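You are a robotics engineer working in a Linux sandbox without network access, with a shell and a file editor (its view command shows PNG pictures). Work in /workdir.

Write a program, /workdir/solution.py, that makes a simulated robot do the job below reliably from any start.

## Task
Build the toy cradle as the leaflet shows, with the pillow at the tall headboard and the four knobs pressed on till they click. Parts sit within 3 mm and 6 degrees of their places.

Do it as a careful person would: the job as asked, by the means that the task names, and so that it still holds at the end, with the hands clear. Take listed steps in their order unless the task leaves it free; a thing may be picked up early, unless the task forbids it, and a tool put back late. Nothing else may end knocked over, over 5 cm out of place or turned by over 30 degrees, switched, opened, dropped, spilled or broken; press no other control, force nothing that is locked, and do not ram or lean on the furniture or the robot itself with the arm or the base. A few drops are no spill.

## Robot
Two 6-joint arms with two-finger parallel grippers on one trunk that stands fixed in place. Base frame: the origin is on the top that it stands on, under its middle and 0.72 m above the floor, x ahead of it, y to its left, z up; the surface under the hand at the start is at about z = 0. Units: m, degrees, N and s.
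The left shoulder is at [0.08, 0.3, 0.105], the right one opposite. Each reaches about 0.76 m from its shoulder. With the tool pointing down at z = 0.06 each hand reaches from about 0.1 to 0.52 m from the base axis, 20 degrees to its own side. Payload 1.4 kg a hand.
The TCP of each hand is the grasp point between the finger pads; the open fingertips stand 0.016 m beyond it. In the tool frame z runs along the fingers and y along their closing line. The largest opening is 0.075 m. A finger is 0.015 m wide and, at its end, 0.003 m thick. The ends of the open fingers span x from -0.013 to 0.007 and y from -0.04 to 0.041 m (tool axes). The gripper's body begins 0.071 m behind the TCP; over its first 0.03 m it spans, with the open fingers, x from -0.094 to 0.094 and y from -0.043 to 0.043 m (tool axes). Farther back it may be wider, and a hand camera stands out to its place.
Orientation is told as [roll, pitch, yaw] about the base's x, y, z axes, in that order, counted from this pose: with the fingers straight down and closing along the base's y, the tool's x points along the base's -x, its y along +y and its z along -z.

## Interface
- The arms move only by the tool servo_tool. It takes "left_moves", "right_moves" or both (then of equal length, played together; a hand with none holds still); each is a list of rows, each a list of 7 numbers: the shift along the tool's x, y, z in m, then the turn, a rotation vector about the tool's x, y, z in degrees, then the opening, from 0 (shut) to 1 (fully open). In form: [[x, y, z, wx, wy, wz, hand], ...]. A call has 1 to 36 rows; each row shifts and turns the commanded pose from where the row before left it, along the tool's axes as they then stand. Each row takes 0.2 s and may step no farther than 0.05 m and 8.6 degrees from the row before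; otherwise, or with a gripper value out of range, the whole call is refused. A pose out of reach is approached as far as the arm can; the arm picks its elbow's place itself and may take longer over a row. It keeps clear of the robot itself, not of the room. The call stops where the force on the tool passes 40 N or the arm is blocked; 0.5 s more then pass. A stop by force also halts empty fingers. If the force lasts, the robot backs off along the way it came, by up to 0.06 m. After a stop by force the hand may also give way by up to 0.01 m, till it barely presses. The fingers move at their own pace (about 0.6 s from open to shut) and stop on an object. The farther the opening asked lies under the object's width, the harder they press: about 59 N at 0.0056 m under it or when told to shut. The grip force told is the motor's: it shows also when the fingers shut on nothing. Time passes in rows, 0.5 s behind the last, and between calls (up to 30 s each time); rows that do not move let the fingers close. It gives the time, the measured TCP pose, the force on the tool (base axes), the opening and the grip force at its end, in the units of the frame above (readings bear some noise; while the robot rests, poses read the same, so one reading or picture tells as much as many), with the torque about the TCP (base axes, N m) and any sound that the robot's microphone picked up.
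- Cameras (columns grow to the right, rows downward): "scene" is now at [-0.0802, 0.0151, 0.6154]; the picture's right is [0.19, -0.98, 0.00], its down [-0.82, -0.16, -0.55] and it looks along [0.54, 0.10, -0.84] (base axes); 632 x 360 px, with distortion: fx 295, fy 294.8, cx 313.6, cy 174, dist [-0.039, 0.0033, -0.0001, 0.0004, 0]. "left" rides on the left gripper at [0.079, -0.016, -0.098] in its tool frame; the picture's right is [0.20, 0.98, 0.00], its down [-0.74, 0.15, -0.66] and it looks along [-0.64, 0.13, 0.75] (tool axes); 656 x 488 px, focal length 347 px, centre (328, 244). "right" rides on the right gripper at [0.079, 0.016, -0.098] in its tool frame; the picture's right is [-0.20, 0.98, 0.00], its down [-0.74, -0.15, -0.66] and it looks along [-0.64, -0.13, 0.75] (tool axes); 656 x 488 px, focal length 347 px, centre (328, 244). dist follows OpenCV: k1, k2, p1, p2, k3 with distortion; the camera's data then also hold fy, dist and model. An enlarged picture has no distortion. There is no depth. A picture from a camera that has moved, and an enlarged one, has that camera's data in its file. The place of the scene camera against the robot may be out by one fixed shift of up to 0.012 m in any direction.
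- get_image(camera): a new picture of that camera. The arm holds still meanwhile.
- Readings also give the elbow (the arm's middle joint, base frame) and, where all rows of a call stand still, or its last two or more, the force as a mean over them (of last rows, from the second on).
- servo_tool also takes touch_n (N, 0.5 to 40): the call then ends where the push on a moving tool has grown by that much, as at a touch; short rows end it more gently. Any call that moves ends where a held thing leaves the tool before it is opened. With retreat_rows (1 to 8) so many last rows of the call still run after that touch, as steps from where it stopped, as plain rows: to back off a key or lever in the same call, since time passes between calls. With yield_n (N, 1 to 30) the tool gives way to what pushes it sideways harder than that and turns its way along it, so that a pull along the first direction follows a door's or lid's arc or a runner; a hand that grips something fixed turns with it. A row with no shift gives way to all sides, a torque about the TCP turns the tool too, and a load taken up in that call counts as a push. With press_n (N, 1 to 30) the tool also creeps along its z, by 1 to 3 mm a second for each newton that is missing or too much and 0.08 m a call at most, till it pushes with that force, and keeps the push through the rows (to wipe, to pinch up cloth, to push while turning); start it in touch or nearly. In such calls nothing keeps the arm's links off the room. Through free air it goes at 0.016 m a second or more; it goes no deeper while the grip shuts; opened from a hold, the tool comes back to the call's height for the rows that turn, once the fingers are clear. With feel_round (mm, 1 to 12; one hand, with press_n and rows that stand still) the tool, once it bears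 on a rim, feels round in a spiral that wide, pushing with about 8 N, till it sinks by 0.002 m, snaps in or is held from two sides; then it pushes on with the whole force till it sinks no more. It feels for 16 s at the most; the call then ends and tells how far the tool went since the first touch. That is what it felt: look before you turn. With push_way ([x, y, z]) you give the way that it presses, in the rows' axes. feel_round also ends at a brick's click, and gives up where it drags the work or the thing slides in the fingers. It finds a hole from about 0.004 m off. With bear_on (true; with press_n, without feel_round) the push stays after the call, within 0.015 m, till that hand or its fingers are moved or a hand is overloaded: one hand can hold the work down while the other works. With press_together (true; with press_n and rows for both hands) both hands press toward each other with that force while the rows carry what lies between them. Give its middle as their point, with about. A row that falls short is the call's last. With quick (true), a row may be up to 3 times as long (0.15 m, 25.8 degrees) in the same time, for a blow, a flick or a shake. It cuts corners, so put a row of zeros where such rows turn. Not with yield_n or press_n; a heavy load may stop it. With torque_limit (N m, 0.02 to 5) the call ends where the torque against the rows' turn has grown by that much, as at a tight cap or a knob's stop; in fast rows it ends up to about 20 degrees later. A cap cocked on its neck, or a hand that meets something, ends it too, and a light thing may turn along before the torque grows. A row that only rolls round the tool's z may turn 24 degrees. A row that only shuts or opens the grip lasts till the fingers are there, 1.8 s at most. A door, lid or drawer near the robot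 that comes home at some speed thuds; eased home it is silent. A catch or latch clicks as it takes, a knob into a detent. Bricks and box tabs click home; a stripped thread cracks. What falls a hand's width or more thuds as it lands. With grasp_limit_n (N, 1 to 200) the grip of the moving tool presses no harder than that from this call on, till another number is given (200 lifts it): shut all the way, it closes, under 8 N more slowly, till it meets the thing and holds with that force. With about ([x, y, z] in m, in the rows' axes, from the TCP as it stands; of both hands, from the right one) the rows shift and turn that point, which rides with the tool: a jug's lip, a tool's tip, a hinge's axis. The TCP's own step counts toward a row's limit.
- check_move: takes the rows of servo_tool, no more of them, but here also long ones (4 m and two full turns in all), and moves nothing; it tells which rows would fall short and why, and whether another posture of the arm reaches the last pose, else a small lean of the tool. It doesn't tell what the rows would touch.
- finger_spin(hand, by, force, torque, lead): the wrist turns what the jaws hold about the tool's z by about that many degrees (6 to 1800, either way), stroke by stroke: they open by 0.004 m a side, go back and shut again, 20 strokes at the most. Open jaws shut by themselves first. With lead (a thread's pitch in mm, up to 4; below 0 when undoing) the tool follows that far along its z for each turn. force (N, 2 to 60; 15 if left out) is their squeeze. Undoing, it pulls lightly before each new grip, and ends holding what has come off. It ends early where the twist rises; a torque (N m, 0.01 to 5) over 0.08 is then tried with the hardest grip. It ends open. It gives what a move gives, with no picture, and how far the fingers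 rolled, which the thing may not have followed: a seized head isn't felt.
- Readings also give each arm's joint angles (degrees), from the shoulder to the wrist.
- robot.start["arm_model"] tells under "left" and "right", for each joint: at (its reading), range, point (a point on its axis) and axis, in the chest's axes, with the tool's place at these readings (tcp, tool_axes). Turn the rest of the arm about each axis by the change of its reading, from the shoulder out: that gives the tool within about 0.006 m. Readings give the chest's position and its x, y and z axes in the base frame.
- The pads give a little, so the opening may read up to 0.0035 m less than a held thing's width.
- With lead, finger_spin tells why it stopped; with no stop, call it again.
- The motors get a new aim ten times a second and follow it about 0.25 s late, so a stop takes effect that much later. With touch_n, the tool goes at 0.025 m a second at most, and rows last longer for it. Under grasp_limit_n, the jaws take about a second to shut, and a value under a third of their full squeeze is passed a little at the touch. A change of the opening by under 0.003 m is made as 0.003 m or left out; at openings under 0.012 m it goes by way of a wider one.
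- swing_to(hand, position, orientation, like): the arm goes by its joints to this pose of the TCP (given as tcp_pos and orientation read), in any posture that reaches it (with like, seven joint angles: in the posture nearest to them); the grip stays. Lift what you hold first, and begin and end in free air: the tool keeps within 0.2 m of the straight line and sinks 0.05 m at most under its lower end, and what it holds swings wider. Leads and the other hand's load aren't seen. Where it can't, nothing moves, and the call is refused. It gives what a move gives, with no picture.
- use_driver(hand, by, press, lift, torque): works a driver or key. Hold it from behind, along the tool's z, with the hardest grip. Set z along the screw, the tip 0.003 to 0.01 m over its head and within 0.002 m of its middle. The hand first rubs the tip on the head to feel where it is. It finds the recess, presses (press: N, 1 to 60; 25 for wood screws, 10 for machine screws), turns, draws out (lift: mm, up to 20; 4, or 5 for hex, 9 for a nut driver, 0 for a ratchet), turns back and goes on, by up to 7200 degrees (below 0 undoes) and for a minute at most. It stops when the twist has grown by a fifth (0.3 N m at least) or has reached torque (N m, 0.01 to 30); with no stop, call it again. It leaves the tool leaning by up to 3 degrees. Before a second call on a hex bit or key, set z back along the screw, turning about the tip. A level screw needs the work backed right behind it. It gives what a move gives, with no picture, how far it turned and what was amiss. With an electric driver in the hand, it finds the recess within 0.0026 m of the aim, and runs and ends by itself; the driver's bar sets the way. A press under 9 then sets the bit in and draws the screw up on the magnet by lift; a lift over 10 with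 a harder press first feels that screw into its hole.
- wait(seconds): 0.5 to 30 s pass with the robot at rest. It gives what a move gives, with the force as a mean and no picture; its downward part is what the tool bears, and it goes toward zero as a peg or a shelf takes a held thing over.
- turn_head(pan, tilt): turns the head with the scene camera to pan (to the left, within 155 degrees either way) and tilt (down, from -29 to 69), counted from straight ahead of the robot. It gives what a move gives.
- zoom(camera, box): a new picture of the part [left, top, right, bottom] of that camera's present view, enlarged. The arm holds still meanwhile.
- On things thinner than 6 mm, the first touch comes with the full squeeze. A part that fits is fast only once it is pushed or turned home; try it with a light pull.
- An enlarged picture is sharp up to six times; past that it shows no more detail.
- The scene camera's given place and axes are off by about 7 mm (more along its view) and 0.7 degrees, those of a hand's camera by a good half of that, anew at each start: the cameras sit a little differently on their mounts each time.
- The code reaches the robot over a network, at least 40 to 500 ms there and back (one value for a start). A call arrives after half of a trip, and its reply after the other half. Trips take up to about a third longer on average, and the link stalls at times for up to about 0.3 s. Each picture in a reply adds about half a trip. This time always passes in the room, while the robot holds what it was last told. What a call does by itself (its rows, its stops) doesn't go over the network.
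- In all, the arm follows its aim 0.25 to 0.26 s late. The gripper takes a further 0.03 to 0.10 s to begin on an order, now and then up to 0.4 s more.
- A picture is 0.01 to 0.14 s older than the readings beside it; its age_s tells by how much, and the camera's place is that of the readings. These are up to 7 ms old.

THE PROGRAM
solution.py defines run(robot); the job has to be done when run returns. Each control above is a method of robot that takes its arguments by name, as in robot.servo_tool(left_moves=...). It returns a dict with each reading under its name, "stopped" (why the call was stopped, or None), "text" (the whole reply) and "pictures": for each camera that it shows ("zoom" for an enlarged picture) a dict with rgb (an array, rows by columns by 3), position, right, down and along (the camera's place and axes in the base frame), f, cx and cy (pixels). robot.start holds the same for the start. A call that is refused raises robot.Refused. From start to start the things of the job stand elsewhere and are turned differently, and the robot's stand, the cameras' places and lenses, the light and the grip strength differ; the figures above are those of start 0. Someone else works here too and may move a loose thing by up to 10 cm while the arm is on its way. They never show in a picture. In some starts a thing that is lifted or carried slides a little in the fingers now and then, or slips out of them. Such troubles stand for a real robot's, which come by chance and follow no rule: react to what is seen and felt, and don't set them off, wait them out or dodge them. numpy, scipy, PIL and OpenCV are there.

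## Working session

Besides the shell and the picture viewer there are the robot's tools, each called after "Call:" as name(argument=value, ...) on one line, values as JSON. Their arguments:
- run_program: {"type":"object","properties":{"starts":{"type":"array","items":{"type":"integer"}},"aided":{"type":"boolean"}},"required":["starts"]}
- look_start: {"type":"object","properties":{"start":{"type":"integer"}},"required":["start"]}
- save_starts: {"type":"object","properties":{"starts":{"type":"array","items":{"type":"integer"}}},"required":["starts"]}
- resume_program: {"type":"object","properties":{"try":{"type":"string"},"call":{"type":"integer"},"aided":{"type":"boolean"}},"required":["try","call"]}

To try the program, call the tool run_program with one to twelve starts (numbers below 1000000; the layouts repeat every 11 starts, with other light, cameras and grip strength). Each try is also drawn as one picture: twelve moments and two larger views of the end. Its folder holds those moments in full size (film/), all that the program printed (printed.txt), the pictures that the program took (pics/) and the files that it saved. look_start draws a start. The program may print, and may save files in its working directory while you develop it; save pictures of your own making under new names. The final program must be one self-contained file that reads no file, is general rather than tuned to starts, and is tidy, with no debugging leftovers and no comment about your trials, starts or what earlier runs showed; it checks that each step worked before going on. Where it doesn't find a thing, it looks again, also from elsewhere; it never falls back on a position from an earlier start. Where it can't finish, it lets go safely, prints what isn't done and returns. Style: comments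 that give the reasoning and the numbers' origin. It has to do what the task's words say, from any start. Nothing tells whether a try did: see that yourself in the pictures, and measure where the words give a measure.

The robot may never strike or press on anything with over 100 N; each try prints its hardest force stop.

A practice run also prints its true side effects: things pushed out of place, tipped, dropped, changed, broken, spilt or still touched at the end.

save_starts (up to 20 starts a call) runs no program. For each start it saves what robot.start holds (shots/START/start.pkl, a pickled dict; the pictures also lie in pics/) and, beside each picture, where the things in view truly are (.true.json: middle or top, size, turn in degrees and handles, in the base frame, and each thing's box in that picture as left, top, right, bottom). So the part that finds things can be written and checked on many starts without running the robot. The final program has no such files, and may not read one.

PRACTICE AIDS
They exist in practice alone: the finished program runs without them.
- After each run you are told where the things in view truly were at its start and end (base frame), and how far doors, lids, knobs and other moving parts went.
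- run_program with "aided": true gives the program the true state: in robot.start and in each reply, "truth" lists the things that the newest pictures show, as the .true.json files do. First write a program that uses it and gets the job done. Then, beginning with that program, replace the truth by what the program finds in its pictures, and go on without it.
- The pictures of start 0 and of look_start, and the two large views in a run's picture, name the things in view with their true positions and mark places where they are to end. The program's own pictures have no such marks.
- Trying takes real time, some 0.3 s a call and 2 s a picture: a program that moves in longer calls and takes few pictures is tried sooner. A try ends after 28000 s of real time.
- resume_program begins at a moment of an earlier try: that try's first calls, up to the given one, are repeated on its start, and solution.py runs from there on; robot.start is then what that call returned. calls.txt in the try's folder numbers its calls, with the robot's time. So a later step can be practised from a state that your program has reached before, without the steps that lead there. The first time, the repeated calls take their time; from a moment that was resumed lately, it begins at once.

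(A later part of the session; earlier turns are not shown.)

View /workdir/tmp/m.png

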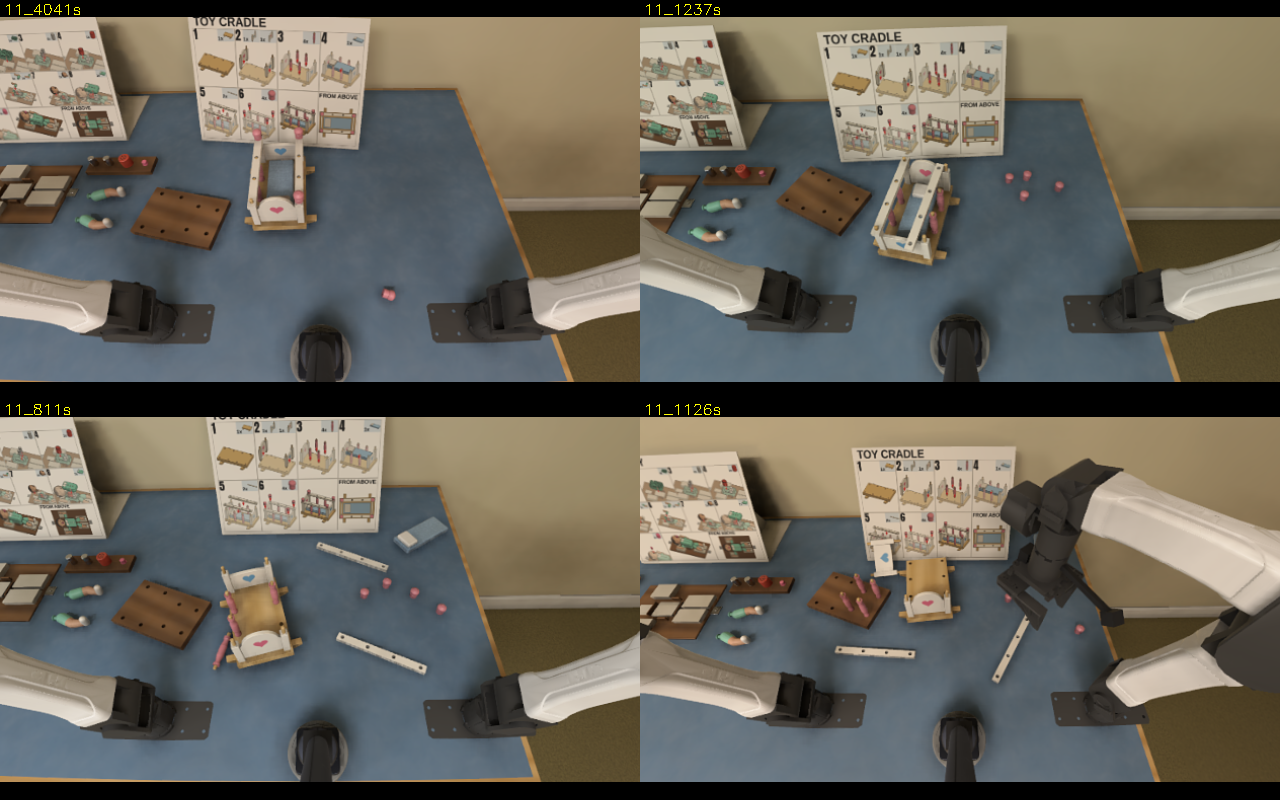

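```bash
cd /workdir && ls && wc -l src/*.py && ls dev
```

```text
build.py
dev
lg
mont.py
pics
runs
shots
sm
solution.py
src
start0
tmp
   148 src/a_base.py
   202 src/b_shapes.py
   291 src/c_sight.py
   151 src/d_belief.py
   160 src/e_arm.py
   236 src/f_world.py
   275 src/g_plan.py
   614 src/h_job.py
  2077 total
__pycache__
an1.py
an2.py
an3.py
an4.py
an5.py
an6.py
an7.py
dv.py
ed.py
hook.py
hook2.py
inject.json
inject.py
kin.py
mont.py
off.py
plot.py
refine.py
st.py
t1.py
t2.py
t3.py
t4.py
t5.py
t6.py
t7.py
t8.py
t9.py
t_all.py
t_cast.py
t_cast2.py
t_col.py
t_mat.py
t_mat2.py
t_mat3.py
t_plan.py
t_plan2.py
t_rel.py
t_seek.py
x_mat.py
x_shake.py
x_shots.py
x_stroke.py
x_survey.py
```

```bash
cd /workdir && cat src/a_base.py src/b_shapes.py
```

```text
import contextlib
import itertools
import math

import cv2
import numpy as np
from scipy.spatial import ConvexHull
from scipy.spatial.transform import Rotation

MM = 0.001
DEG = math.pi / 180


# ---------------------------------------------------------------- poses

def rot(vector):
    return cv2.Rodrigues(np.asarray(vector, float))[0]


def rotvec(matrix):
    return Rotation.from_matrix(matrix).as_rotvec()


def rx(angle):
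    return rot([angle * DEG, 0, 0])


def ry(angle):
    return rot([0, angle * DEG, 0])


def rz(angle):
    return rot([0, 0, angle * DEG])


def frame(axes=np.eye(3), origin=(0, 0, 0)):
    pose = np.eye(4)
    pose[:3, :3], pose[:3, 3] = axes, origin
    return pose


def shift(x=0.0, y=0.0, z=0.0):
    return frame(origin=(x, y, z))


def inv(pose):
    return frame(pose[:3, :3].T, -pose[:3, :3].T @ pose[:3, 3])


def apply(pose, points):
    return np.asarray(points) @ pose[:3, :3].T + pose[:3, 3]


def twist(pose):
    """A small pose as six numbers: its shift and its rotation vector."""
    return np.r_[pose[:3, 3], rotvec(pose[:3, :3])]


def untwist(six):
    return frame(rot(six[3:]), six[:3])


def adjoint(pose):
    """Turns a twist about `pose` into one about the frame that the pose is given in."""
    axes = pose[:3, :3]
    return np.block([[axes, np.cross(pose[:3, 3], axes.T).T], [np.zeros((3, 3)), axes]])


def blend(start, end, part):
    return start @ untwist(part * twist(inv(start) @ end))


def norm(vector):
    return float(np.linalg.norm(vector))


def heading(vector):
    return math.atan2(vector[1], vector[0]) / DEG


def lean(pose):
    """Degrees between a pose's z and the vertical."""
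    return math.acos(np.clip(pose[2, 2], -1, 1)) / DEG


def spread(mm, degrees):
    """Standard deviations of a twist, from mm and degrees (one number or three)."""
    return np.r_[np.ones(3) * mm * MM, np.ones(3) * degrees * DEG]


# ---------------------------------------------------------------- the arms

# Lengths, the forearm's built-in bend and the joint ranges are those of robot.start["arm_model"].
SIDE = {"left": 1, "right": -1}
UPPER_ARM, FOREARM, WRIST, BEND, SHOULDER_OUT = 0.264, 0.25224, 0.074, 13.76, 0.02
WRIST_IN_TOOL = np.array([-0.044, 0, -0.1663])
RANGES = np.array([[-148, 173], [-88, 118], [2, 175], [-88, 88], [2, 178], [-118, 118]])
DOWN = np.diag([-1.0, 1, -1])


def arm_base(hand):
    return np.array([0.06, 0.3 * SIDE[hand], 0.1053])


def forward(hand, joints):
    side = SIDE[hand]
    a, b, c, d, e, f = joints
    slopes = np.array([b, b + c - BEND, b + c + d]) * DEG
    links = np.array([UPPER_ARM, FOREARM, WRIST])
    plane = rz(-side * a)
    wrist = arm_base(hand) + plane @ [SHOULDER_OUT + links @ np.sin(slopes), 0, links @ np.cos(slopes)]
    axes = plane @ ry(b + c + d - 180) @ rx(side * (e - 90)) @ rz(side * f) @ DOWN
    return frame(axes, wrist - axes @ WRIST_IN_TOOL)


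def inverse(hand, pose):
    """Elbow-up joint angles for a tool pose; the arm stretched toward it if it is too far."""
    side = SIDE[hand]
    wrist = apply(pose, WRIST_IN_TOOL) - arm_base(hand)
    bearing = heading(wrist)
    m = rz(-bearing) @ pose[:3, :3] @ DOWN
    roll = math.asin(min(1, max(-1, -m[1, 2])))
    pitch, spin = math.atan2(m[0, 2], m[2, 2]), math.atan2(m[1, 0], m[1, 1])
    out = math.hypot(wrist[0], wrist[1]) - SHOULDER_OUT + WRIST * math.sin(pitch)
    up = wrist[2] + WRIST * math.cos(pitch)
    k = min(1, max(-1, (out * out + up * up - UPPER_ARM ** 2 - FOREARM ** 2) / (2 * UPPER_ARM * FOREARM)))
    b = (math.atan2(out, up) - math.atan2(FOREARM * math.sqrt(1 - k * k), UPPER_ARM + FOREARM * k)) / DEG
    c = math.acos(k) / DEG + BEND
    return np.array([-side * bearing, b, c, pitch / DEG + 180 - b - c, 90 + side * roll / DEG, side * spin / DEG])


def leeway(joints):
    """Degrees to the nearest joint end; an elbow within 20 degrees of straight counts as one."""
    return min((joints - RANGES[:, 0]).min(), (RANGES[:, 1] - joints).min(), joints[2] - BEND - 20)


def tool(origin, yaw=0.0, tilt=0.0):
    """Tool pose with the camera looking toward `yaw` and the fingers tilted that way from straight down."""
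    return frame(rz(yaw) @ ry(-tilt) @ DOWN, origin)


def camera_mount(hand):
    """The hand camera (right, down, along) in the tool frame, as the robot tells it."""
    side = SIDE[hand]
    axes = np.array([[0.2035 * side, 0.9792, 0], [-0.739, 0.153 * side, -0.656], [-0.6425, 0.133 * side, 0.7548]])
    return frame(Rotation.from_matrix(axes.T).as_matrix(), [0.0787, -0.0167 * side, -0.097])


# ---------------------------------------------------------------- shapes

TABLE, WOOD, PINK, WHITE, BROWN, FOAM, BLUISH, DARK, HOLE, CREAM, DULL = range(11)


class Solid:
    """A convex piece of one colour, given by its corners in mm. Vague ones only hide and obstruct."""

    def __init__(self, corners, colour, vague=False):
        hull = ConvexHull(np.asarray(corners, float) * MM)
        self.colour, self.vague = colour, vague
        self.corners = hull.points[hull.vertices]
        self.low, self.high, self.centre = hull.min_bound, hull.max_bound, self.corners.mean(0)
        self.radius = np.linalg.norm(self.corners - self.centre, axis=1).max()
        self.planes = np.unique(hull.equations.round(7), axis=0)
        face = np.repeat(np.arange(len(hull.simplices)), 3)
        other = hull.neighbors.ravel()
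        ends = hull.simplices[:, [[1, 2], [2, 0], [0, 1]]].reshape(-1, 2)
        keep = (face < other) & ((hull.equations[face, :3] * hull.equations[other, :3]).sum(1) < 0.99999)
        self.edges = hull.points[ends[keep]]
        self.sides = np.stack([hull.equations[face[keep]], hull.equations[other[keep]]], 1)
        # Points along the edges, about 4 mm apart (more on large pieces), to test for collisions.
        spacing = max(4 * MM, self.radius / 15)
        points = np.vstack([np.linspace(a, b, 2 + int(2 * norm(b - a) / spacing)) for a, b in self.edges])
        self.skin = points[np.unique(np.floor(points / spacing), axis=0, return_index=True)[1]]

    def detail(self):
        """Whether this is a mere peg or hole."""
        return self.colour == HOLE or self.colour == WOOD and self.radius < 0.05

    def outline(self, eye):
        """The edges between a face that the eye sees and one that it doesn't."""
        facing = self.sides @ np.r_[eye, 1] > 0
        return self.edges[facing[:, 0] != facing[:, 1]]

    def entry(self, eye, rays):
        """How far along each unit ray the solid begins (inf on a miss)."""
        found = np.full(len(rays), np.inf)
        to_centre = self.centre - eye
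        near = np.flatnonzero(to_centre @ to_centre - (rays @ to_centre) ** 2 < self.radius ** 2)
        if len(near):
            rate = rays[near] @ self.planes[:, :3].T + 1e-12
            cross = -(self.planes @ np.r_[eye, 1]) / rate
            first, last = np.where(rate < 0, cross, -np.inf).max(1), np.where(rate > 0, cross, np.inf).min(1)
            found[near] = np.where((first < last) & (first > 0), first, np.inf)
        return found

    def gap(self, points):
        """A lower bound on each point's distance to the solid (negative inside)."""
        return (points @ self.planes[:, :3].T + self.planes[:, 3]).max(1)


def block(centre, size, colour, bevel=0.0, vague=False, rounded=False):
    """A box standing on `centre`, with its edges taken off by `bevel`, or rounded to that radius."""
    signs = np.array([[x, y, z] for x in (-1, 1) for y in (-1, 1) for z in (-1, 1)])
    ways = signs[1:] > 0 if rounded else np.eye(3)
    corners = [signs * (np.array(size) / 2 - bevel * (1 - way / norm(way))) for way in ways]
    return Solid(np.vstack(corners) + centre + [0, 0, size[2] / 2], colour, vague)


def turned(profile, colour, x=0.0, y=0.0):
    """A convex turned piece from (radius, height) pairs."""
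    angles = np.arange(32) * math.pi / 16
    return Solid([[x + r * math.cos(a), y + r * math.sin(a), z] for r, z in profile for a in angles], colour)


def slab(outline, x, thickness, colour, vague=False):
    """A plate across x, from the (y, z) corners of one half."""
    return Solid([[x + s * thickness / 2, t * y, z] for y, z in outline for s in (-1, 1) for t in (-1, 1)],
                 colour, vague)


def hole(radius, x, y, z):
    return turned([(radius, z), (radius, z + 0.02)], HOLE, x, y)


def pegs(y, top):
    """The 8 mm peg under a post or spindle and the 6.6 mm peg on it; both end in a chamfer."""
    return [turned([(2.8, -11), (4, -9.8), (4, 0)], WOOD, 0, y),
            turned([(3.3, 66), (3.3, top - 1.1), (2.2, top)], WOOD, 0, y)]


def end_board(outline):
    posts = [block((0, y, 0), (14, 14, 66), WHITE, 0.6) for y in (-45, 45)]
    return posts + pegs(-45, 85) + pegs(45, 85) + [slab(outline, 0, 7, WHITE)]


def finger(side):
    """A finger, a wedge with its pad in the tool's plane y = 0: levels of (z, far x, inner y, outer y)."""
    levels = [(16, -5, 0, 2.7), (-11, -29, 0, 7.55), (-36, -55, 2, 18), (-44, -64, 2, 22), (-68, -96, 2, 24)]
    return [Solid([[x, side * y, z] for z, far, inner, outer in levels[k:k + 2] for x in (5.5, far)
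                   for y in (inner, outer)], DARK, vague=k > 0) for k in range(4)]


# All sizes in mm, measured in enlarged pictures. A part's origin is the middle of the face it rests
# on in the finished cradle, and its x runs along the cradle, toward the headboard.
HOLE_X, HOLE_Y = (-84, -28, 28, 84), 45
SHAPES = {
    "floor": [block((0, 0, 20.2), (192, 112, 15.8), WOOD)]
    + [slab([(78, 20), (78, 14), (60, 5), (40, 0)], x, 12, WOOD, vague=True) for x in (-68, 68)]
    + [hole(4.2, x, y, 36) for x in HOLE_X for y in (-HOLE_Y, HOLE_Y)],
    "holder": [block((0, 0, 0.2), (186, 120, 15.8), BROWN)],
    "headboard": end_board([(38, 7), (38, 54), (31, 68), (24, 77.5), (16, 82.5), (8, 85.3), (0, 86)]),
    "footboard": end_board([(38, 7), (38, 53.5), (20, 55.3), (0, 56)]),
    "spindle": pegs(0, 74) + [turned([(7, 0), (7, 5), (5.3, 9)], PINK), turned([(5.3, 57), (7, 61), (7, 66)], PINK),
                              turned([(5.3, 9), (7.55, 22), (7.55, 44), (5.3, 57)], PINK)],
    "mattress": [block((0, 0, 0), (148, 58, 16), FOAM, 3.5, rounded=True),
                 block((53, 0, 16), (34, 46, 10), CREAM, 3.5, rounded=True)],
    "rail": [block((0, 0, 0.2), (190, 16.1, 9.8), WHITE)] + [hole(3.75, x, 0, 10) for x in HOLE_X],
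    "knob": [turned([(8.45, 0), (8.45, 8)], PINK), turned([(8.3, 8), (10, 13.4), (10, 18.8), (8.8, 20.8), (4, 24)], PINK),
             hole(3.6, 0, 0, -0.02)],
    # An A3 sheet leaning back on a prop; the origin is the middle of its lower edge.
    "leaflet": [Solid([[x + t, y, z] for x, z in ((0, 0), (154, 258)) for y in (-210, 210) for t in (0, 1)], WHITE),
                Solid([[x, y, z] for x, z in ((6, 0), (156, 250), (193, 0)) for y in (-205, 205)], WHITE, vague=True)],
    "finger+": finger(1),
    "finger-": finger(-1),
    # The gripper's body, the wrist, and the camera on its boom.
    "palm": [block(centre, size, DARK, vague=True) for centre, size in (
        ((-44, 0, -101), (104, 110, 35)), ((-44, 0, -210), (70, 70, 110)), ((30, 0, -135), (90, 50, 25)))]
    + [Solid([[x, y, z] for x, z in ((95, -80), (61, -110), (78, -131), (112, -100)) for y in (-40, 40)], DARK, vague=True)],
    "link": [block((0, 0, -30), (85, 85, 320), DARK, 15, vague=True)],
    "foot": [block((0, 0, 0), (110, 110, 130), DARK, 15, vague=True), block((0, 0, 0), (75, 200, 6), DARK, vague=True)],
    "mast": [block((-20, 0, 0), (110, 100, 45), DARK, 10, vague=True), block((-30, 0, 0), (80, 60, 300), DARK, vague=True)],
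}


class Body:
    """Some solids at a pose."""

    def __init__(self, solids, pose):
        self.solids, self.pose = solids, pose

    def moved(self, move):
        return Body(self.solids, move @ self.pose)

    def corners(self):
        return apply(self.pose, np.vstack([solid.corners for solid in self.solids]))


MAST = Body(SHAPES["mast"], np.eye(4))


def skin(bodies):
    return np.vstack([apply(body.pose, solid.skin) for body in bodies for solid in body.solids if solid.colour != HOLE])


def clearance(points, bodies, enough):
    """The least distance from the points to the bodies, up to `enough`."""
    for body in bodies:
        corners = body.corners()
        close = points[((points > corners.min(0) - enough) & (points < corners.max(0) + enough)).all(1)]
        own = apply(inv(body.pose), close)
        for solid in body.solids if len(own) else []:
            near = own[((own > solid.low - enough) & (own < solid.high + enough)).all(1)]
            if len(near) and solid.colour != HOLE:
                enough = min(enough, solid.gap(near).min())
        if enough < 0:
            break
    return enough


class Obstacles:
    def __init__(self, bodies):
        self.bodies, self.points = bodies, skin(bodies)

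    def gap(self, load, poses, enough):
        """How near some bodies in the tool's frame come to the obstacles over these tool poses.

        Edges are tried against solids both ways round, as a peg can pierce a face between its edges.
        """
        own = skin(load)
        moved = np.vstack([apply(pose, own) for pose in poses])
        enough = clearance(moved, self.bodies, enough)
        near = self.points[((self.points > moved.min(0) - enough) & (self.points < moved.max(0) + enough)).all(1)]
        return enough if enough < 0 else clearance(np.vstack([apply(inv(pose), near) for pose in poses]), load, enough)


def gripper(pose, width):
    return [Body(SHAPES["finger+"], pose @ shift(y=width / 2)), Body(SHAPES["finger-"], pose @ shift(y=-width / 2)),
            Body(SHAPES["palm"], pose)]


def links(hand, joints):
    """An arm's foot, upper arm and forearm."""
    plane = frame(rz(-SIDE[hand] * joints[0]), arm_base(hand)) @ shift(x=SHOULDER_OUT)
    upper = plane @ frame(ry(joints[1]))
    fore = upper @ frame(ry(joints[2] - BEND), (0, 0, UPPER_ARM))
    return [Body(SHAPES["foot"], shift(*arm_base(hand)[:2])), Body(SHAPES["link"], upper), Body(SHAPES["link"], fore)]


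def cast(bodies, eye, rays):
    """Distance to the first solid on each unit ray, and its colour."""
    depth, colour = np.full(len(rays), np.inf), np.full(len(rays), TABLE)
    for body in bodies:
        own_eye, own_rays = apply(inv(body.pose), eye), rays @ body.pose[:3, :3]
        for solid in body.solids:
            entry = solid.entry(own_eye, own_rays)
            nearer = entry < depth
            depth[nearer], colour[nearer] = entry[nearer], solid.colour
    return depth, colour
```

```bash
cd /workdir && cat src/c_sight.py src/d_belief.py
```

```text
# ---------------------------------------------------------------- pictures

# Hue as (log red/green, log blue/green), which shading hardly changes: each colour's mean, and how
# far it strays across and along the line from grey to it.
HUES = {TABLE: (-0.14, 0.095, 0.05, 0.09), FOAM: (-0.10, 0.04, 0.055, 0.09), WOOD: (0.20, -0.50, 0.055, 0.17),
        PINK: (0.44, -0.01, 0.09, 0.17), WHITE: (0.04, -0.10, 0.05, 0.10), BROWN: (0.33, -0.42, 0.06, 0.13),
        DARK: (0.03, -0.07, 0.06, 0.10), BLUISH: (-0.12, 0.05, 0.055, 0.09), CREAM: (0.04, -0.10, 0.05, 0.10), DULL: (0.06, -0.12, 0.06, 0.12)}
# The mattress has nearly the hue of the table's top, but is brighter or less blue, whatever the light.
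PALENESS = np.array([1.5, -1.5, 1], np.float32)
# In shade, the mattress and its pillow are also told by what lies beside them: foam is paler than the
# top and bluer than all else, the pillow warmer than foam. Cues are (weights on the shades, least difference).
CUES = {FOAM: (BLUISH, [(PALENESS, 0.12), ([-1, 1, 0], 0.12)]), CREAM: (DULL, [([1, -1, 0], 0.08)])}


def step(value, width):
    return 0.5 + 0.5 * np.tanh(value / width)


def shades(rgb):
    """Hue and log brightness; the 8 keeps the grain of black pixels from counting as colour."""
    lifted = rgb + 8
    return np.stack([np.log(lifted[..., 0] / lifted[..., 1]), np.log(lifted[..., 2] / lifted[..., 1]),
                     np.log(lifted.mean(-1))], -1)


def top_shade(shade):
    """The shade of the table's top, which is the only large blue area in any picture."""
    blueness = shade[..., 1] - shade[..., 0]
    return np.median(shade[blueness > np.percentile(blueness, 90) - 0.08], axis=0)


def colour_cast(picture):
    """The log gains on red, green and blue that light and camera put on a picture of the table."""
    u, v = top_shade(shades(cv2.GaussianBlur(picture["rgb"].astype(np.float32), (0, 0), 2)))[:2] - HUES[TABLE][:2]
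    return np.clip([u, 0, v], -0.2, 0.2).astype(np.float32)


def lookup(image, pixels):
    flat = pixels.reshape(-1, 2)
    padded = np.zeros(((len(flat) // 512 + 1) * 512, 2), np.float32)
    padded[:len(flat)] = flat
    values = cv2.remap(image, padded.reshape(-1, 512, 2), None, cv2.INTER_LINEAR, borderMode=cv2.BORDER_REPLICATE)
    return values.reshape(len(padded), -1)[:len(flat)].reshape(pixels.shape[:-1] + image.shape[2:])


class Shot:
    """A picture without distortion or colour cast, and the pose of its camera."""

    def __init__(self, picture, pose, tint):
        self.pose, self.f = pose, picture["f"]
        # Pixel (0, 0) has its middle at (0.5, 0.5) in the camera's data.
        self.middle = np.array([picture["cx"], picture["cy"]]) - 0.5
        rgb = cv2.GaussianBlur(picture["rgb"].astype(np.float32), (0, 0), 0.7)
        # Overexposed pixels are plain white under any cast.
        self.rgb = (rgb + 8) * np.exp(-tint * np.clip((255 - rgb[..., 1:2]) / 40, 0, 1)) - 8
        self.size = np.array(self.rgb.shape[1::-1])
        self.shades = shades(self.rgb)
        # Exposure differs from picture to picture, so brightness counts from that of the blue top.
        self.top = top_shade(self.shades[::2, ::2])
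        if self.top[1] - self.top[0] < 0.08:
            self.top = np.r_[HUES[TABLE][:2], np.median(self.shades[..., 2])]
        self.maps = {}

    def project(self, points):
        local = apply(inv(self.pose), points)
        depth = np.maximum(local[..., 2:], 0.005)
        return local[..., :2] / depth * self.f + self.middle, depth[..., 0]

    def rays(self, pixels):
        local = np.c_[(np.atleast_2d(pixels) - self.middle) / self.f, np.ones(len(np.atleast_2d(pixels)))]
        return local / np.linalg.norm(local, axis=1)[:, None] @ self.pose[:3, :3].T

    def at_height(self, pixels, z):
        rays, eye = self.rays(pixels), self.pose[:3, 3]
        return eye + rays * ((z - eye[2]) / np.minimum(rays[:, 2], -0.01))[:, None]

    def shows(self, pixels, border=0):
        return ((pixels > border) & (pixels < self.size - 1 - border)).all(-1)

    def likeness(self, colour, shade):
        """0 to 1: how well these shades suit a colour."""
        u, v, across, along = HUES[colour]
        way = np.array([u, v]) / math.hypot(u, v)
        du, dv, light = shade[..., 0] - u, shade[..., 1] - v, shade[..., 2] - self.top[2]
        off = ((du * way[0] + dv * way[1]) / along) ** 2 + ((du * way[1] - dv * way[0]) / across) ** 2
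        hue = 1 / (1 + (off / 3) ** 2)
        if colour in (WHITE, CREAM):
            return hue * step(light + 0.15, 0.25)
        if colour == DARK:
            return hue * step(-0.15 - light, 0.25)
        if colour == FOAM:
            return hue * step((shade - self.top) @ PALENESS - 0.15, 0.3)
        return hue

    def map(self, colour, blur=0):
        if (colour, blur) not in self.maps:
            self.maps[colour, blur] = (cv2.GaussianBlur(self.map(colour), (0, 0), blur) if blur else
                                       self.likeness(colour, self.shades).astype(np.float32))
        return self.maps[colour, blur]


class Marks:
    """Points along the visible outlines (`length` pixels) of some bodies, with outward normals and colours."""

    def __init__(self, shot, bodies, others, spacing=4.0, most=500):
        self.shot, eye = shot, shot.pose[:3, 3]
        ends, centres, colours, holes = [], [], [], []
        for body in bodies:
            own_eye = apply(inv(body.pose), eye)
            for solid in body.solids:
                if not solid.vague:
                    edges = apply(body.pose, solid.outline(own_eye))
                    ends.append(edges)
                    centres += [apply(body.pose, solid.centre)] * len(edges)
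                    # A hole's rim is an edge of the face around it, with something darker beyond.
                    colours += [body.solids[0].colour if solid.colour == HOLE else solid.colour] * len(edges)
                    holes += [solid.colour == HOLE] * len(edges)
        ends = np.vstack(ends)
        pixels, depth = shot.project(ends)
        along = pixels[:, 1] - pixels[:, 0]
        length = np.linalg.norm(along, axis=1) * (depth.min(1) > 0.02)
        total = np.cumsum(length)
        spacing = max(spacing, total[-1] / 5000)
        at = np.arange(spacing / 2, total[-1], spacing)
        edge = np.searchsorted(total, at)
        part = ((total[edge] - at) / length[edge])[:, None]
        points = ends[edge, 0] * part + ends[edge, 1] * (1 - part)
        pixels, depth = shot.project(points)
        normals = along[edge][:, ::-1] * [1, -1] / length[edge, None]
        normals *= np.sign(((pixels - shot.project(np.array(centres)[edge])[0]) * normals).sum(1))[:, None]
        colours, holes = np.array(colours)[edge], np.array(holes)[edge]
        keep = np.flatnonzero(shot.shows(pixels, 3))
        in_view, keep = len(keep) * spacing, keep[::1 + len(keep) // (3 * most)]
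        # A mark counts if nothing hides it and another colour lies just beyond it.
        n, distance = len(keep), np.linalg.norm(points[keep] - eye, axis=1)
        probes = np.vstack([pixels[keep] + side * normals[keep] for side in (-0.3, 2.0)])
        hit, seen = cast(list(bodies) + list(others), eye, shot.rays(probes))
        own = np.where(holes[keep], HOLE, colours[keep])
        good = (seen[:n] == own) & (hit[:n] > distance - 0.004) & (seen[n:] != own)
        good &= (hit[n:] > distance - 0.003) | (seen[n:] != DARK)
        # Against anything but the top, foam is told by its hue alone, which also holds in the shade.
        colours[keep[(own == FOAM) & (seen[n:] != TABLE)]] = BLUISH
        self.length, keep = in_view * good.sum() / max(n, 1), keep[good]
        keep = keep[::1 + len(keep) // most]
        self.points, self.colours, self.holes = points[keep], colours[keep], holes[keep]
        self.normals = normals[keep] * np.where(self.holes, -1, 1)[:, None]

    def __len__(self):
        return len(self.points)

    def contrast(self, points, blur):
        """For sets of moved marks: how much more of their colour lies inside than outside."""
        pixels = self.shot.project(points)[0]
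        gain = np.zeros(pixels.shape[:-1])
        for colour in set(self.colours):
            mine, image = self.colours == colour, self.shot.map(colour, blur)
            out = self.normals[mine] * blur
            gain[:, mine] = lookup(image, pixels[:, mine] - out) - lookup(image, pixels[:, mine] + out)
        return gain * self.shot.shows(pixels)

    def edges(self, radius):
        """Candidate edges along each normal: their offsets in pixels, and how well each suits its mark."""
        shot = self.shot
        offsets = np.arange(-radius - 3, radius + 4)
        line = shot.project(self.points)[0][:, None] + offsets[:, None] * self.normals[:, None]
        sideways = self.normals[:, None, ::-1] * [1, -1]
        rgb = sum(lookup(shot.rgb, line + k * sideways) for k in (-1, 0, 1)) / 3
        shade = shades(rgb)
        slope = np.linalg.norm(rgb[:, 2:] - rgb[:, :-2], axis=2)
        before, here, after = slope[:, 1:-3], slope[:, 2:-2], slope[:, 3:-1]
        peak = (here >= before) & (here > after)
        exact = offsets[3:-3] + 0.5 * (after - before) / np.maximum(2 * here - before - after, 1e-6) * peak
        inner, outer = (shade[:, :-6] + shade[:, 1:-5]) / 2, (shade[:, 6:] + shade[:, 5:-1]) / 2
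        jump = (((inner - outer) * [1, 1, 0.6]) ** 2).sum(2)
        suits = np.zeros_like(jump)
        for colour in set(self.colours):
            mine = self.colours == colour
            inside, outside = shot.likeness(colour, inner[mine]), shot.likeness(colour, outer[mine])
            suits[mine] = np.sqrt(inside) * (1 - 0.7 * outside * ~self.holes[mine, None])
            if colour in CUES:
                hue, cues = CUES[colour]
                differ = np.max([step((inner - outer)[mine] @ weights - least, least) for weights, least in cues], axis=0)
                suits[mine] = np.maximum(suits[mine], np.sqrt(shot.likeness(hue, inner[mine])) * differ)
        suits[self.holes] *= step(inner[self.holes, :, 2] - outer[self.holes, :, 2] - 0.1, 0.08)
        return exact, peak * suits * jump / (jump + 0.1 ** 2)


class Fit:
    """Moves bodies together till their outlines lie on the edges in a shot.

    The move is a twist about `anchor` with the covariance `prior`. Afterwards `pose` is the moved
    anchor, `support` the share of marks that found an edge, `surprise` the move in standard
    deviations, and `information` and `pull` what the picture alone says about a further twist.
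    """

    def __init__(self, shot, bodies, others, anchor, prior):
        self.shot, self.bodies, self.others, self.anchor = shot, bodies, others, anchor
        self.prior = prior + np.diag(spread(0.05, 0.02) ** 2)
        self.twist, self.support, self.surprise = np.zeros(6), 0.0, 0.0
        self.search()
        for radius in (6, 3, 2):
            self.settle(radius)

    @property
    def pose(self):
        return self.anchor @ untwist(self.twist)

    def score(self):
        return self.support - 0.05 * max(0, self.surprise - 4)

    def beats(self, other):
        """Whether this fit needs a far less unlikely move, or explains more of the outline without hiding the rest."""
        if other.surprise > max(4, self.surprise + 1) and self.support > max(0.8, other.support - 0.03):
            return True
        return (len(self.marks) >= 35 and self.score() > max(0.65, other.score() + 0.04 + 4 / len(self.marks))
                and (other.score() < 0.5 or self.support * self.marks.length > 1.05 * other.support * other.marks.length))

    def moved(self):
        return [body.moved(self.pose @ inv(self.anchor)) for body in self.bodies]

    def search(self):
        """A shrinking cloud of random moves finds the right valley on blurred colour maps."""
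        random = np.random.default_rng(0)
        marks = Marks(self.shot, self.bodies, self.others, spacing=5, most=160)
        local, stiffness = apply(inv(self.anchor), marks.points), np.linalg.inv(self.prior)
        cloud = self.prior
        for _ in range(10 if len(marks) > 5 else 0):
            twists = self.twist + random.standard_normal((300, 6)) @ np.linalg.cholesky(cloud).T
            turns = Rotation.from_rotvec(twists[:, 3:]).as_matrix()
            points = apply(self.anchor, local @ turns.transpose(0, 2, 1) + twists[:, None, :3])
            scatter = np.percentile((self.shot.project(points[:40])[0] * marks.normals).sum(2).std(0), 75)
            if scatter < 1.2:
                break
            score = marks.contrast(points, 2 ** int(np.clip(math.log2(scatter), 1, 4))).mean(1)
            best = twists[np.argsort(0.002 * (twists @ stiffness * twists).sum(1) - score)[:30]]
            self.twist, cloud = best.mean(0), 0.25 * cloud + 0.9 * np.cov(best.T)

    def settle(self, radius):
        """Weighted least squares on the edges within `radius` pixels, trusting nearer ones more and more."""
        shot, here = self.shot, self.pose
        self.marks = marks = Marks(shot, self.moved(), self.others)
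        if len(marks) < 8:
            self.support = 0.0
            return
        pixels, depth = shot.project(marks.points)
        local = apply(inv(here), marks.points)
        rates = [((shot.project(apply(here @ untwist(1e-5 * axis), local))[0] - pixels) * marks.normals).sum(1) / 1e-5
                 for axis in np.eye(6)]
        # A third of a pixel for the picture and 0.15 mm for the shapes. Blur and glare also move all
        # edges in or out alike, which would pass for distance; that is a seventh unknown.
        noise = np.hypot(0.35, 0.15 * MM * shot.f / depth)
        rates = np.array(rates + [0.6 * noise]).T
        offsets, suits = marks.edges(radius)
        stiffness, change = np.eye(7), np.zeros(7)
        stiffness[:6, :6] = np.linalg.inv(self.prior)
        for width in np.geomspace(radius / 2, 0.5, 7):
            miss = offsets - (rates @ change)[:, None]
            votes = suits * np.exp(-0.5 * miss ** 2 / (width ** 2 + noise ** 2)[:, None])
            strength = votes.sum(1)
            aim = (votes * offsets).sum(1) / (strength + 1e-9)
            # Neighbouring marks err together, so four count as one.
            weighted = rates.T * strength / (strength + 0.15) / noise ** 2 / 4
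            information, pull = weighted @ rates, weighted @ aim
            change = np.linalg.solve(information + stiffness, pull - stiffness @ np.r_[self.twist, 0])
        share = information[:6, 6] / (information[6, 6] + 1)
        self.information = information[:6, :6] - np.outer(share, information[6, :6])
        self.pull = pull[:6] - share * pull[6] - self.information @ change[:6]
        self.twist = twist(untwist(self.twist) @ untwist(change[:6]))
        self.surprise = math.sqrt(self.twist @ stiffness[:6, :6] @ self.twist)
        self.hits = strength > 0.15
        self.support = float(self.hits.mean())

    def exposed(self, points):
        """The share of these points that are in the picture and that no other thing hides."""
        pixels, eye = self.shot.project(points)[0], self.shot.pose[:3, 3]
        free = cast(self.others, eye, self.shot.rays(pixels))[0] > np.linalg.norm(points - eye, axis=1) - 2 * MM
        return (free & self.shot.shows(pixels)).mean()

    def fill(self):
        """How much of the area that the bodies should show has their colour."""
        shot, bodies = self.shot, self.moved()
        corners = np.clip(shot.project(np.vstack([body.corners() for body in bodies]))[0], 0, shot.size - 1)
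        pixels = np.random.default_rng(0).uniform(corners.min(0), corners.max(0), (1500, 2))
        eye, rays = shot.pose[:3, 3], shot.rays(pixels)
        depth, colours = cast(bodies, eye, rays)
        seen = (depth < cast(self.others, eye, rays)[0]) & (colours != HOLE)
        colours[colours == FOAM] = BLUISH
        votes = [lookup(shot.map(colour), pixels[seen & (colours == colour)]) for colour in set(colours[seen])]
        return float((np.concatenate(votes) > 0.2).mean()) if votes else 0.0


# ---------------------------------------------------------------- what is known, and how well

class Belief:
    """One Kalman filter over all poses and calibrations. A pose errs by a twist in its own frame."""

    def __init__(self):
        self.value, self.slot, self.covariance = {}, {}, np.zeros((0, 0))

    def set(self, name, value, variance):
        if name not in self.slot:
            self.slot[name] = len(self.covariance) + np.arange(len(variance))
            self.covariance = np.pad(self.covariance, (0, len(variance)))
        self.value[name] = value
        self.loosen(name, variance, keep=0)

    def loosen(self, name, variance, keep=1.0):
        slot = self.slot[name]
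        self.covariance[slot] *= keep
        self.covariance[:, slot] *= keep
        self.covariance[np.ix_(slot, slot)] += variance

    @staticmethod
    def nudged(value, change):
        return value + change if value.ndim == 1 else value @ untwist(change)

    def rates(self, function, names):
        """How the pose that `function` gives twists with each unknown."""
        rates, back = np.zeros((6, len(self.covariance))), inv(function())
        for name in set(names):
            value, slot = self.value[name], self.slot[name]
            for column, axis in zip(slot, np.eye(len(slot))):
                self.value[name] = self.nudged(value, 1e-5 * axis)
                rates[:, column] = twist(back @ function()) / 1e-5
            self.value[name] = value
        return rates

    def doubt(self, function, names):
        rates = self.rates(function, names)
        return rates @ self.covariance @ rates.T

    def observe(self, function, names, fit):
        """Takes in a fit of the pose that `function` gives; repeated, as first errors are large."""
        # However many pixels agree, one picture is not trusted to better than this.
        damping = np.linalg.inv(np.eye(6) + fit.information @ np.diag(spread(0.1, 0.08) ** 2))
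        information, pull = damping @ fit.information, damping @ fit.pull
        seen, start, change = inv(fit.shot.pose) @ fit.pose, dict(self.value), np.zeros(len(self.covariance))
        for _ in range(3 if norm(fit.twist[3:]) > DEG else 1):
            rates = self.rates(function, names)
            reach = self.covariance @ rates.T
            gain = reach @ np.linalg.inv(np.eye(6) + information @ rates @ reach)
            change = gain @ (pull - information @ (twist(inv(seen) @ function()) - rates @ change))
            self.value = {name: self.nudged(value, change[self.slot[name]]) for name, value in start.items()}
        shrunk = self.covariance - gain @ information @ reach.T
        self.covariance = (shrunk + shrunk.T) / 2


class Placed:
    """Something with an uncertain pose, in the room or on its parent."""

    def __init__(self, belief, parent, local, sigma):
        self.belief = belief
        self.put(parent, local, sigma)

    def put(self, parent, local, sigma):
        self.parent = parent
        self.belief.set(self, untwist(twist(local)), np.zeros((6, 6)))
        self.loosen(sigma)

    def loosen(self, sigma):
        """Adds doubt along the parent's axes, turning about the pivot."""
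        local = self.belief.value[self]
        carry = adjoint(inv(local) @ shift(*self.pivot()))
        self.belief.loosen(self, carry @ np.diag(sigma ** 2) @ carry.T)

    def pivot(self):
        return self.local()[:3, 3]

    def local(self):
        return self.belief.value[self]

    def pose(self):
        return self.parent.pose() @ self.local() if self.parent else self.local()

    def names(self):
        return [self] + (self.parent.names() if self.parent else [])


class Thing(Placed):
    """A part, the cradle's floor, the holder or a leaflet.

    `seat` is the place in the cradle that it has taken. Once a part has been lost it counts as `strayed`;
    `lost_at` is its last known pose, and `haunts` are the (parent, pose) pairs that it may have dropped back into.
    """

    def __init__(self, belief, kind, parent, local, sigma):
        self.kind, self.solids, self.found, self.seat, self.grip = kind, SHAPES[kind], parent is not None, None, None
        self.strayed, self.lost_at, self.haunts = False, None, [(parent, local)] if parent else []
        super().__init__(belief, parent, local, sigma)

    def known(self):
        return self.found and (not isinstance(self.parent, Thing) or self.parent.found)

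    def held(self):
        return isinstance(self.parent, Arm)

    def colour(self):
        return next(solid.colour for solid in self.solids if not solid.detail())

    def lies(self):
        return lean(self.pose()) > 45

    def pivot(self):
        """A held part turns in the pinch, and a fallen one rocks about its middle."""
        if self.held():
            return PINCH
        return self.body().corners().mean(0) if self.parent is None and self.strayed else super().pivot()

    def body(self):
        return Body(self.solids, self.pose())


class Camera(Placed):
    def __init__(self, robot, name, belief, parent, local, sigma):
        super().__init__(belief, parent, local, sigma)
        self.robot, self.name, self.lens = robot, name, robot.start["pictures"][name]
        self.size, self.tint = np.array(self.lens["rgb"].shape[1::-1]), colour_cast(self.lens)

    def whole(self):
        """The scene camera's lens distorts, but not in an enlargement, even of the whole view."""
        if self.parent:
            return Shot(self.robot.get_image(camera=self.name)["pictures"][self.name], self.pose(), self.tint)
        return self.zoom(np.zeros(2), self.size)

    def zoom(self, low, high):
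        reply = self.robot.zoom(camera=self.name, box=[float(edge) for edge in (*low, *high)])
        return Shot(reply["pictures"]["zoom"], self.pose(), self.tint)

    def close_up(self, points, margin):
        """A picture of these points and `margin` around them, enlarged at most the six times that stay sharp."""
        local = apply(inv(self.pose()), points)
        flat = local[:, :2] / np.maximum(local[:, 2:], 0.02)
        square = np.minimum((flat ** 2).sum(1, keepdims=True), 2)
        k1, k2 = self.lens.get("dist", (0, 0))[:2]
        pixels = flat * (1 + k1 * square + k2 * square ** 2) * self.lens["f"] + [self.lens["cx"], self.lens["cy"]]
        pixels = np.clip(pixels, 0, self.size)
        span = np.ptp(pixels, axis=0) + 2 * margin * self.lens["f"] / max(local[:, 2].mean(), 0.05)
        half = self.size / 2 * np.clip((span / self.size).max(), 1 / 6, 1)
        middle = np.clip((pixels.min(0) + pixels.max(0)) / 2, half, self.size - half)
        return self.zoom(middle - half, middle + half)
```

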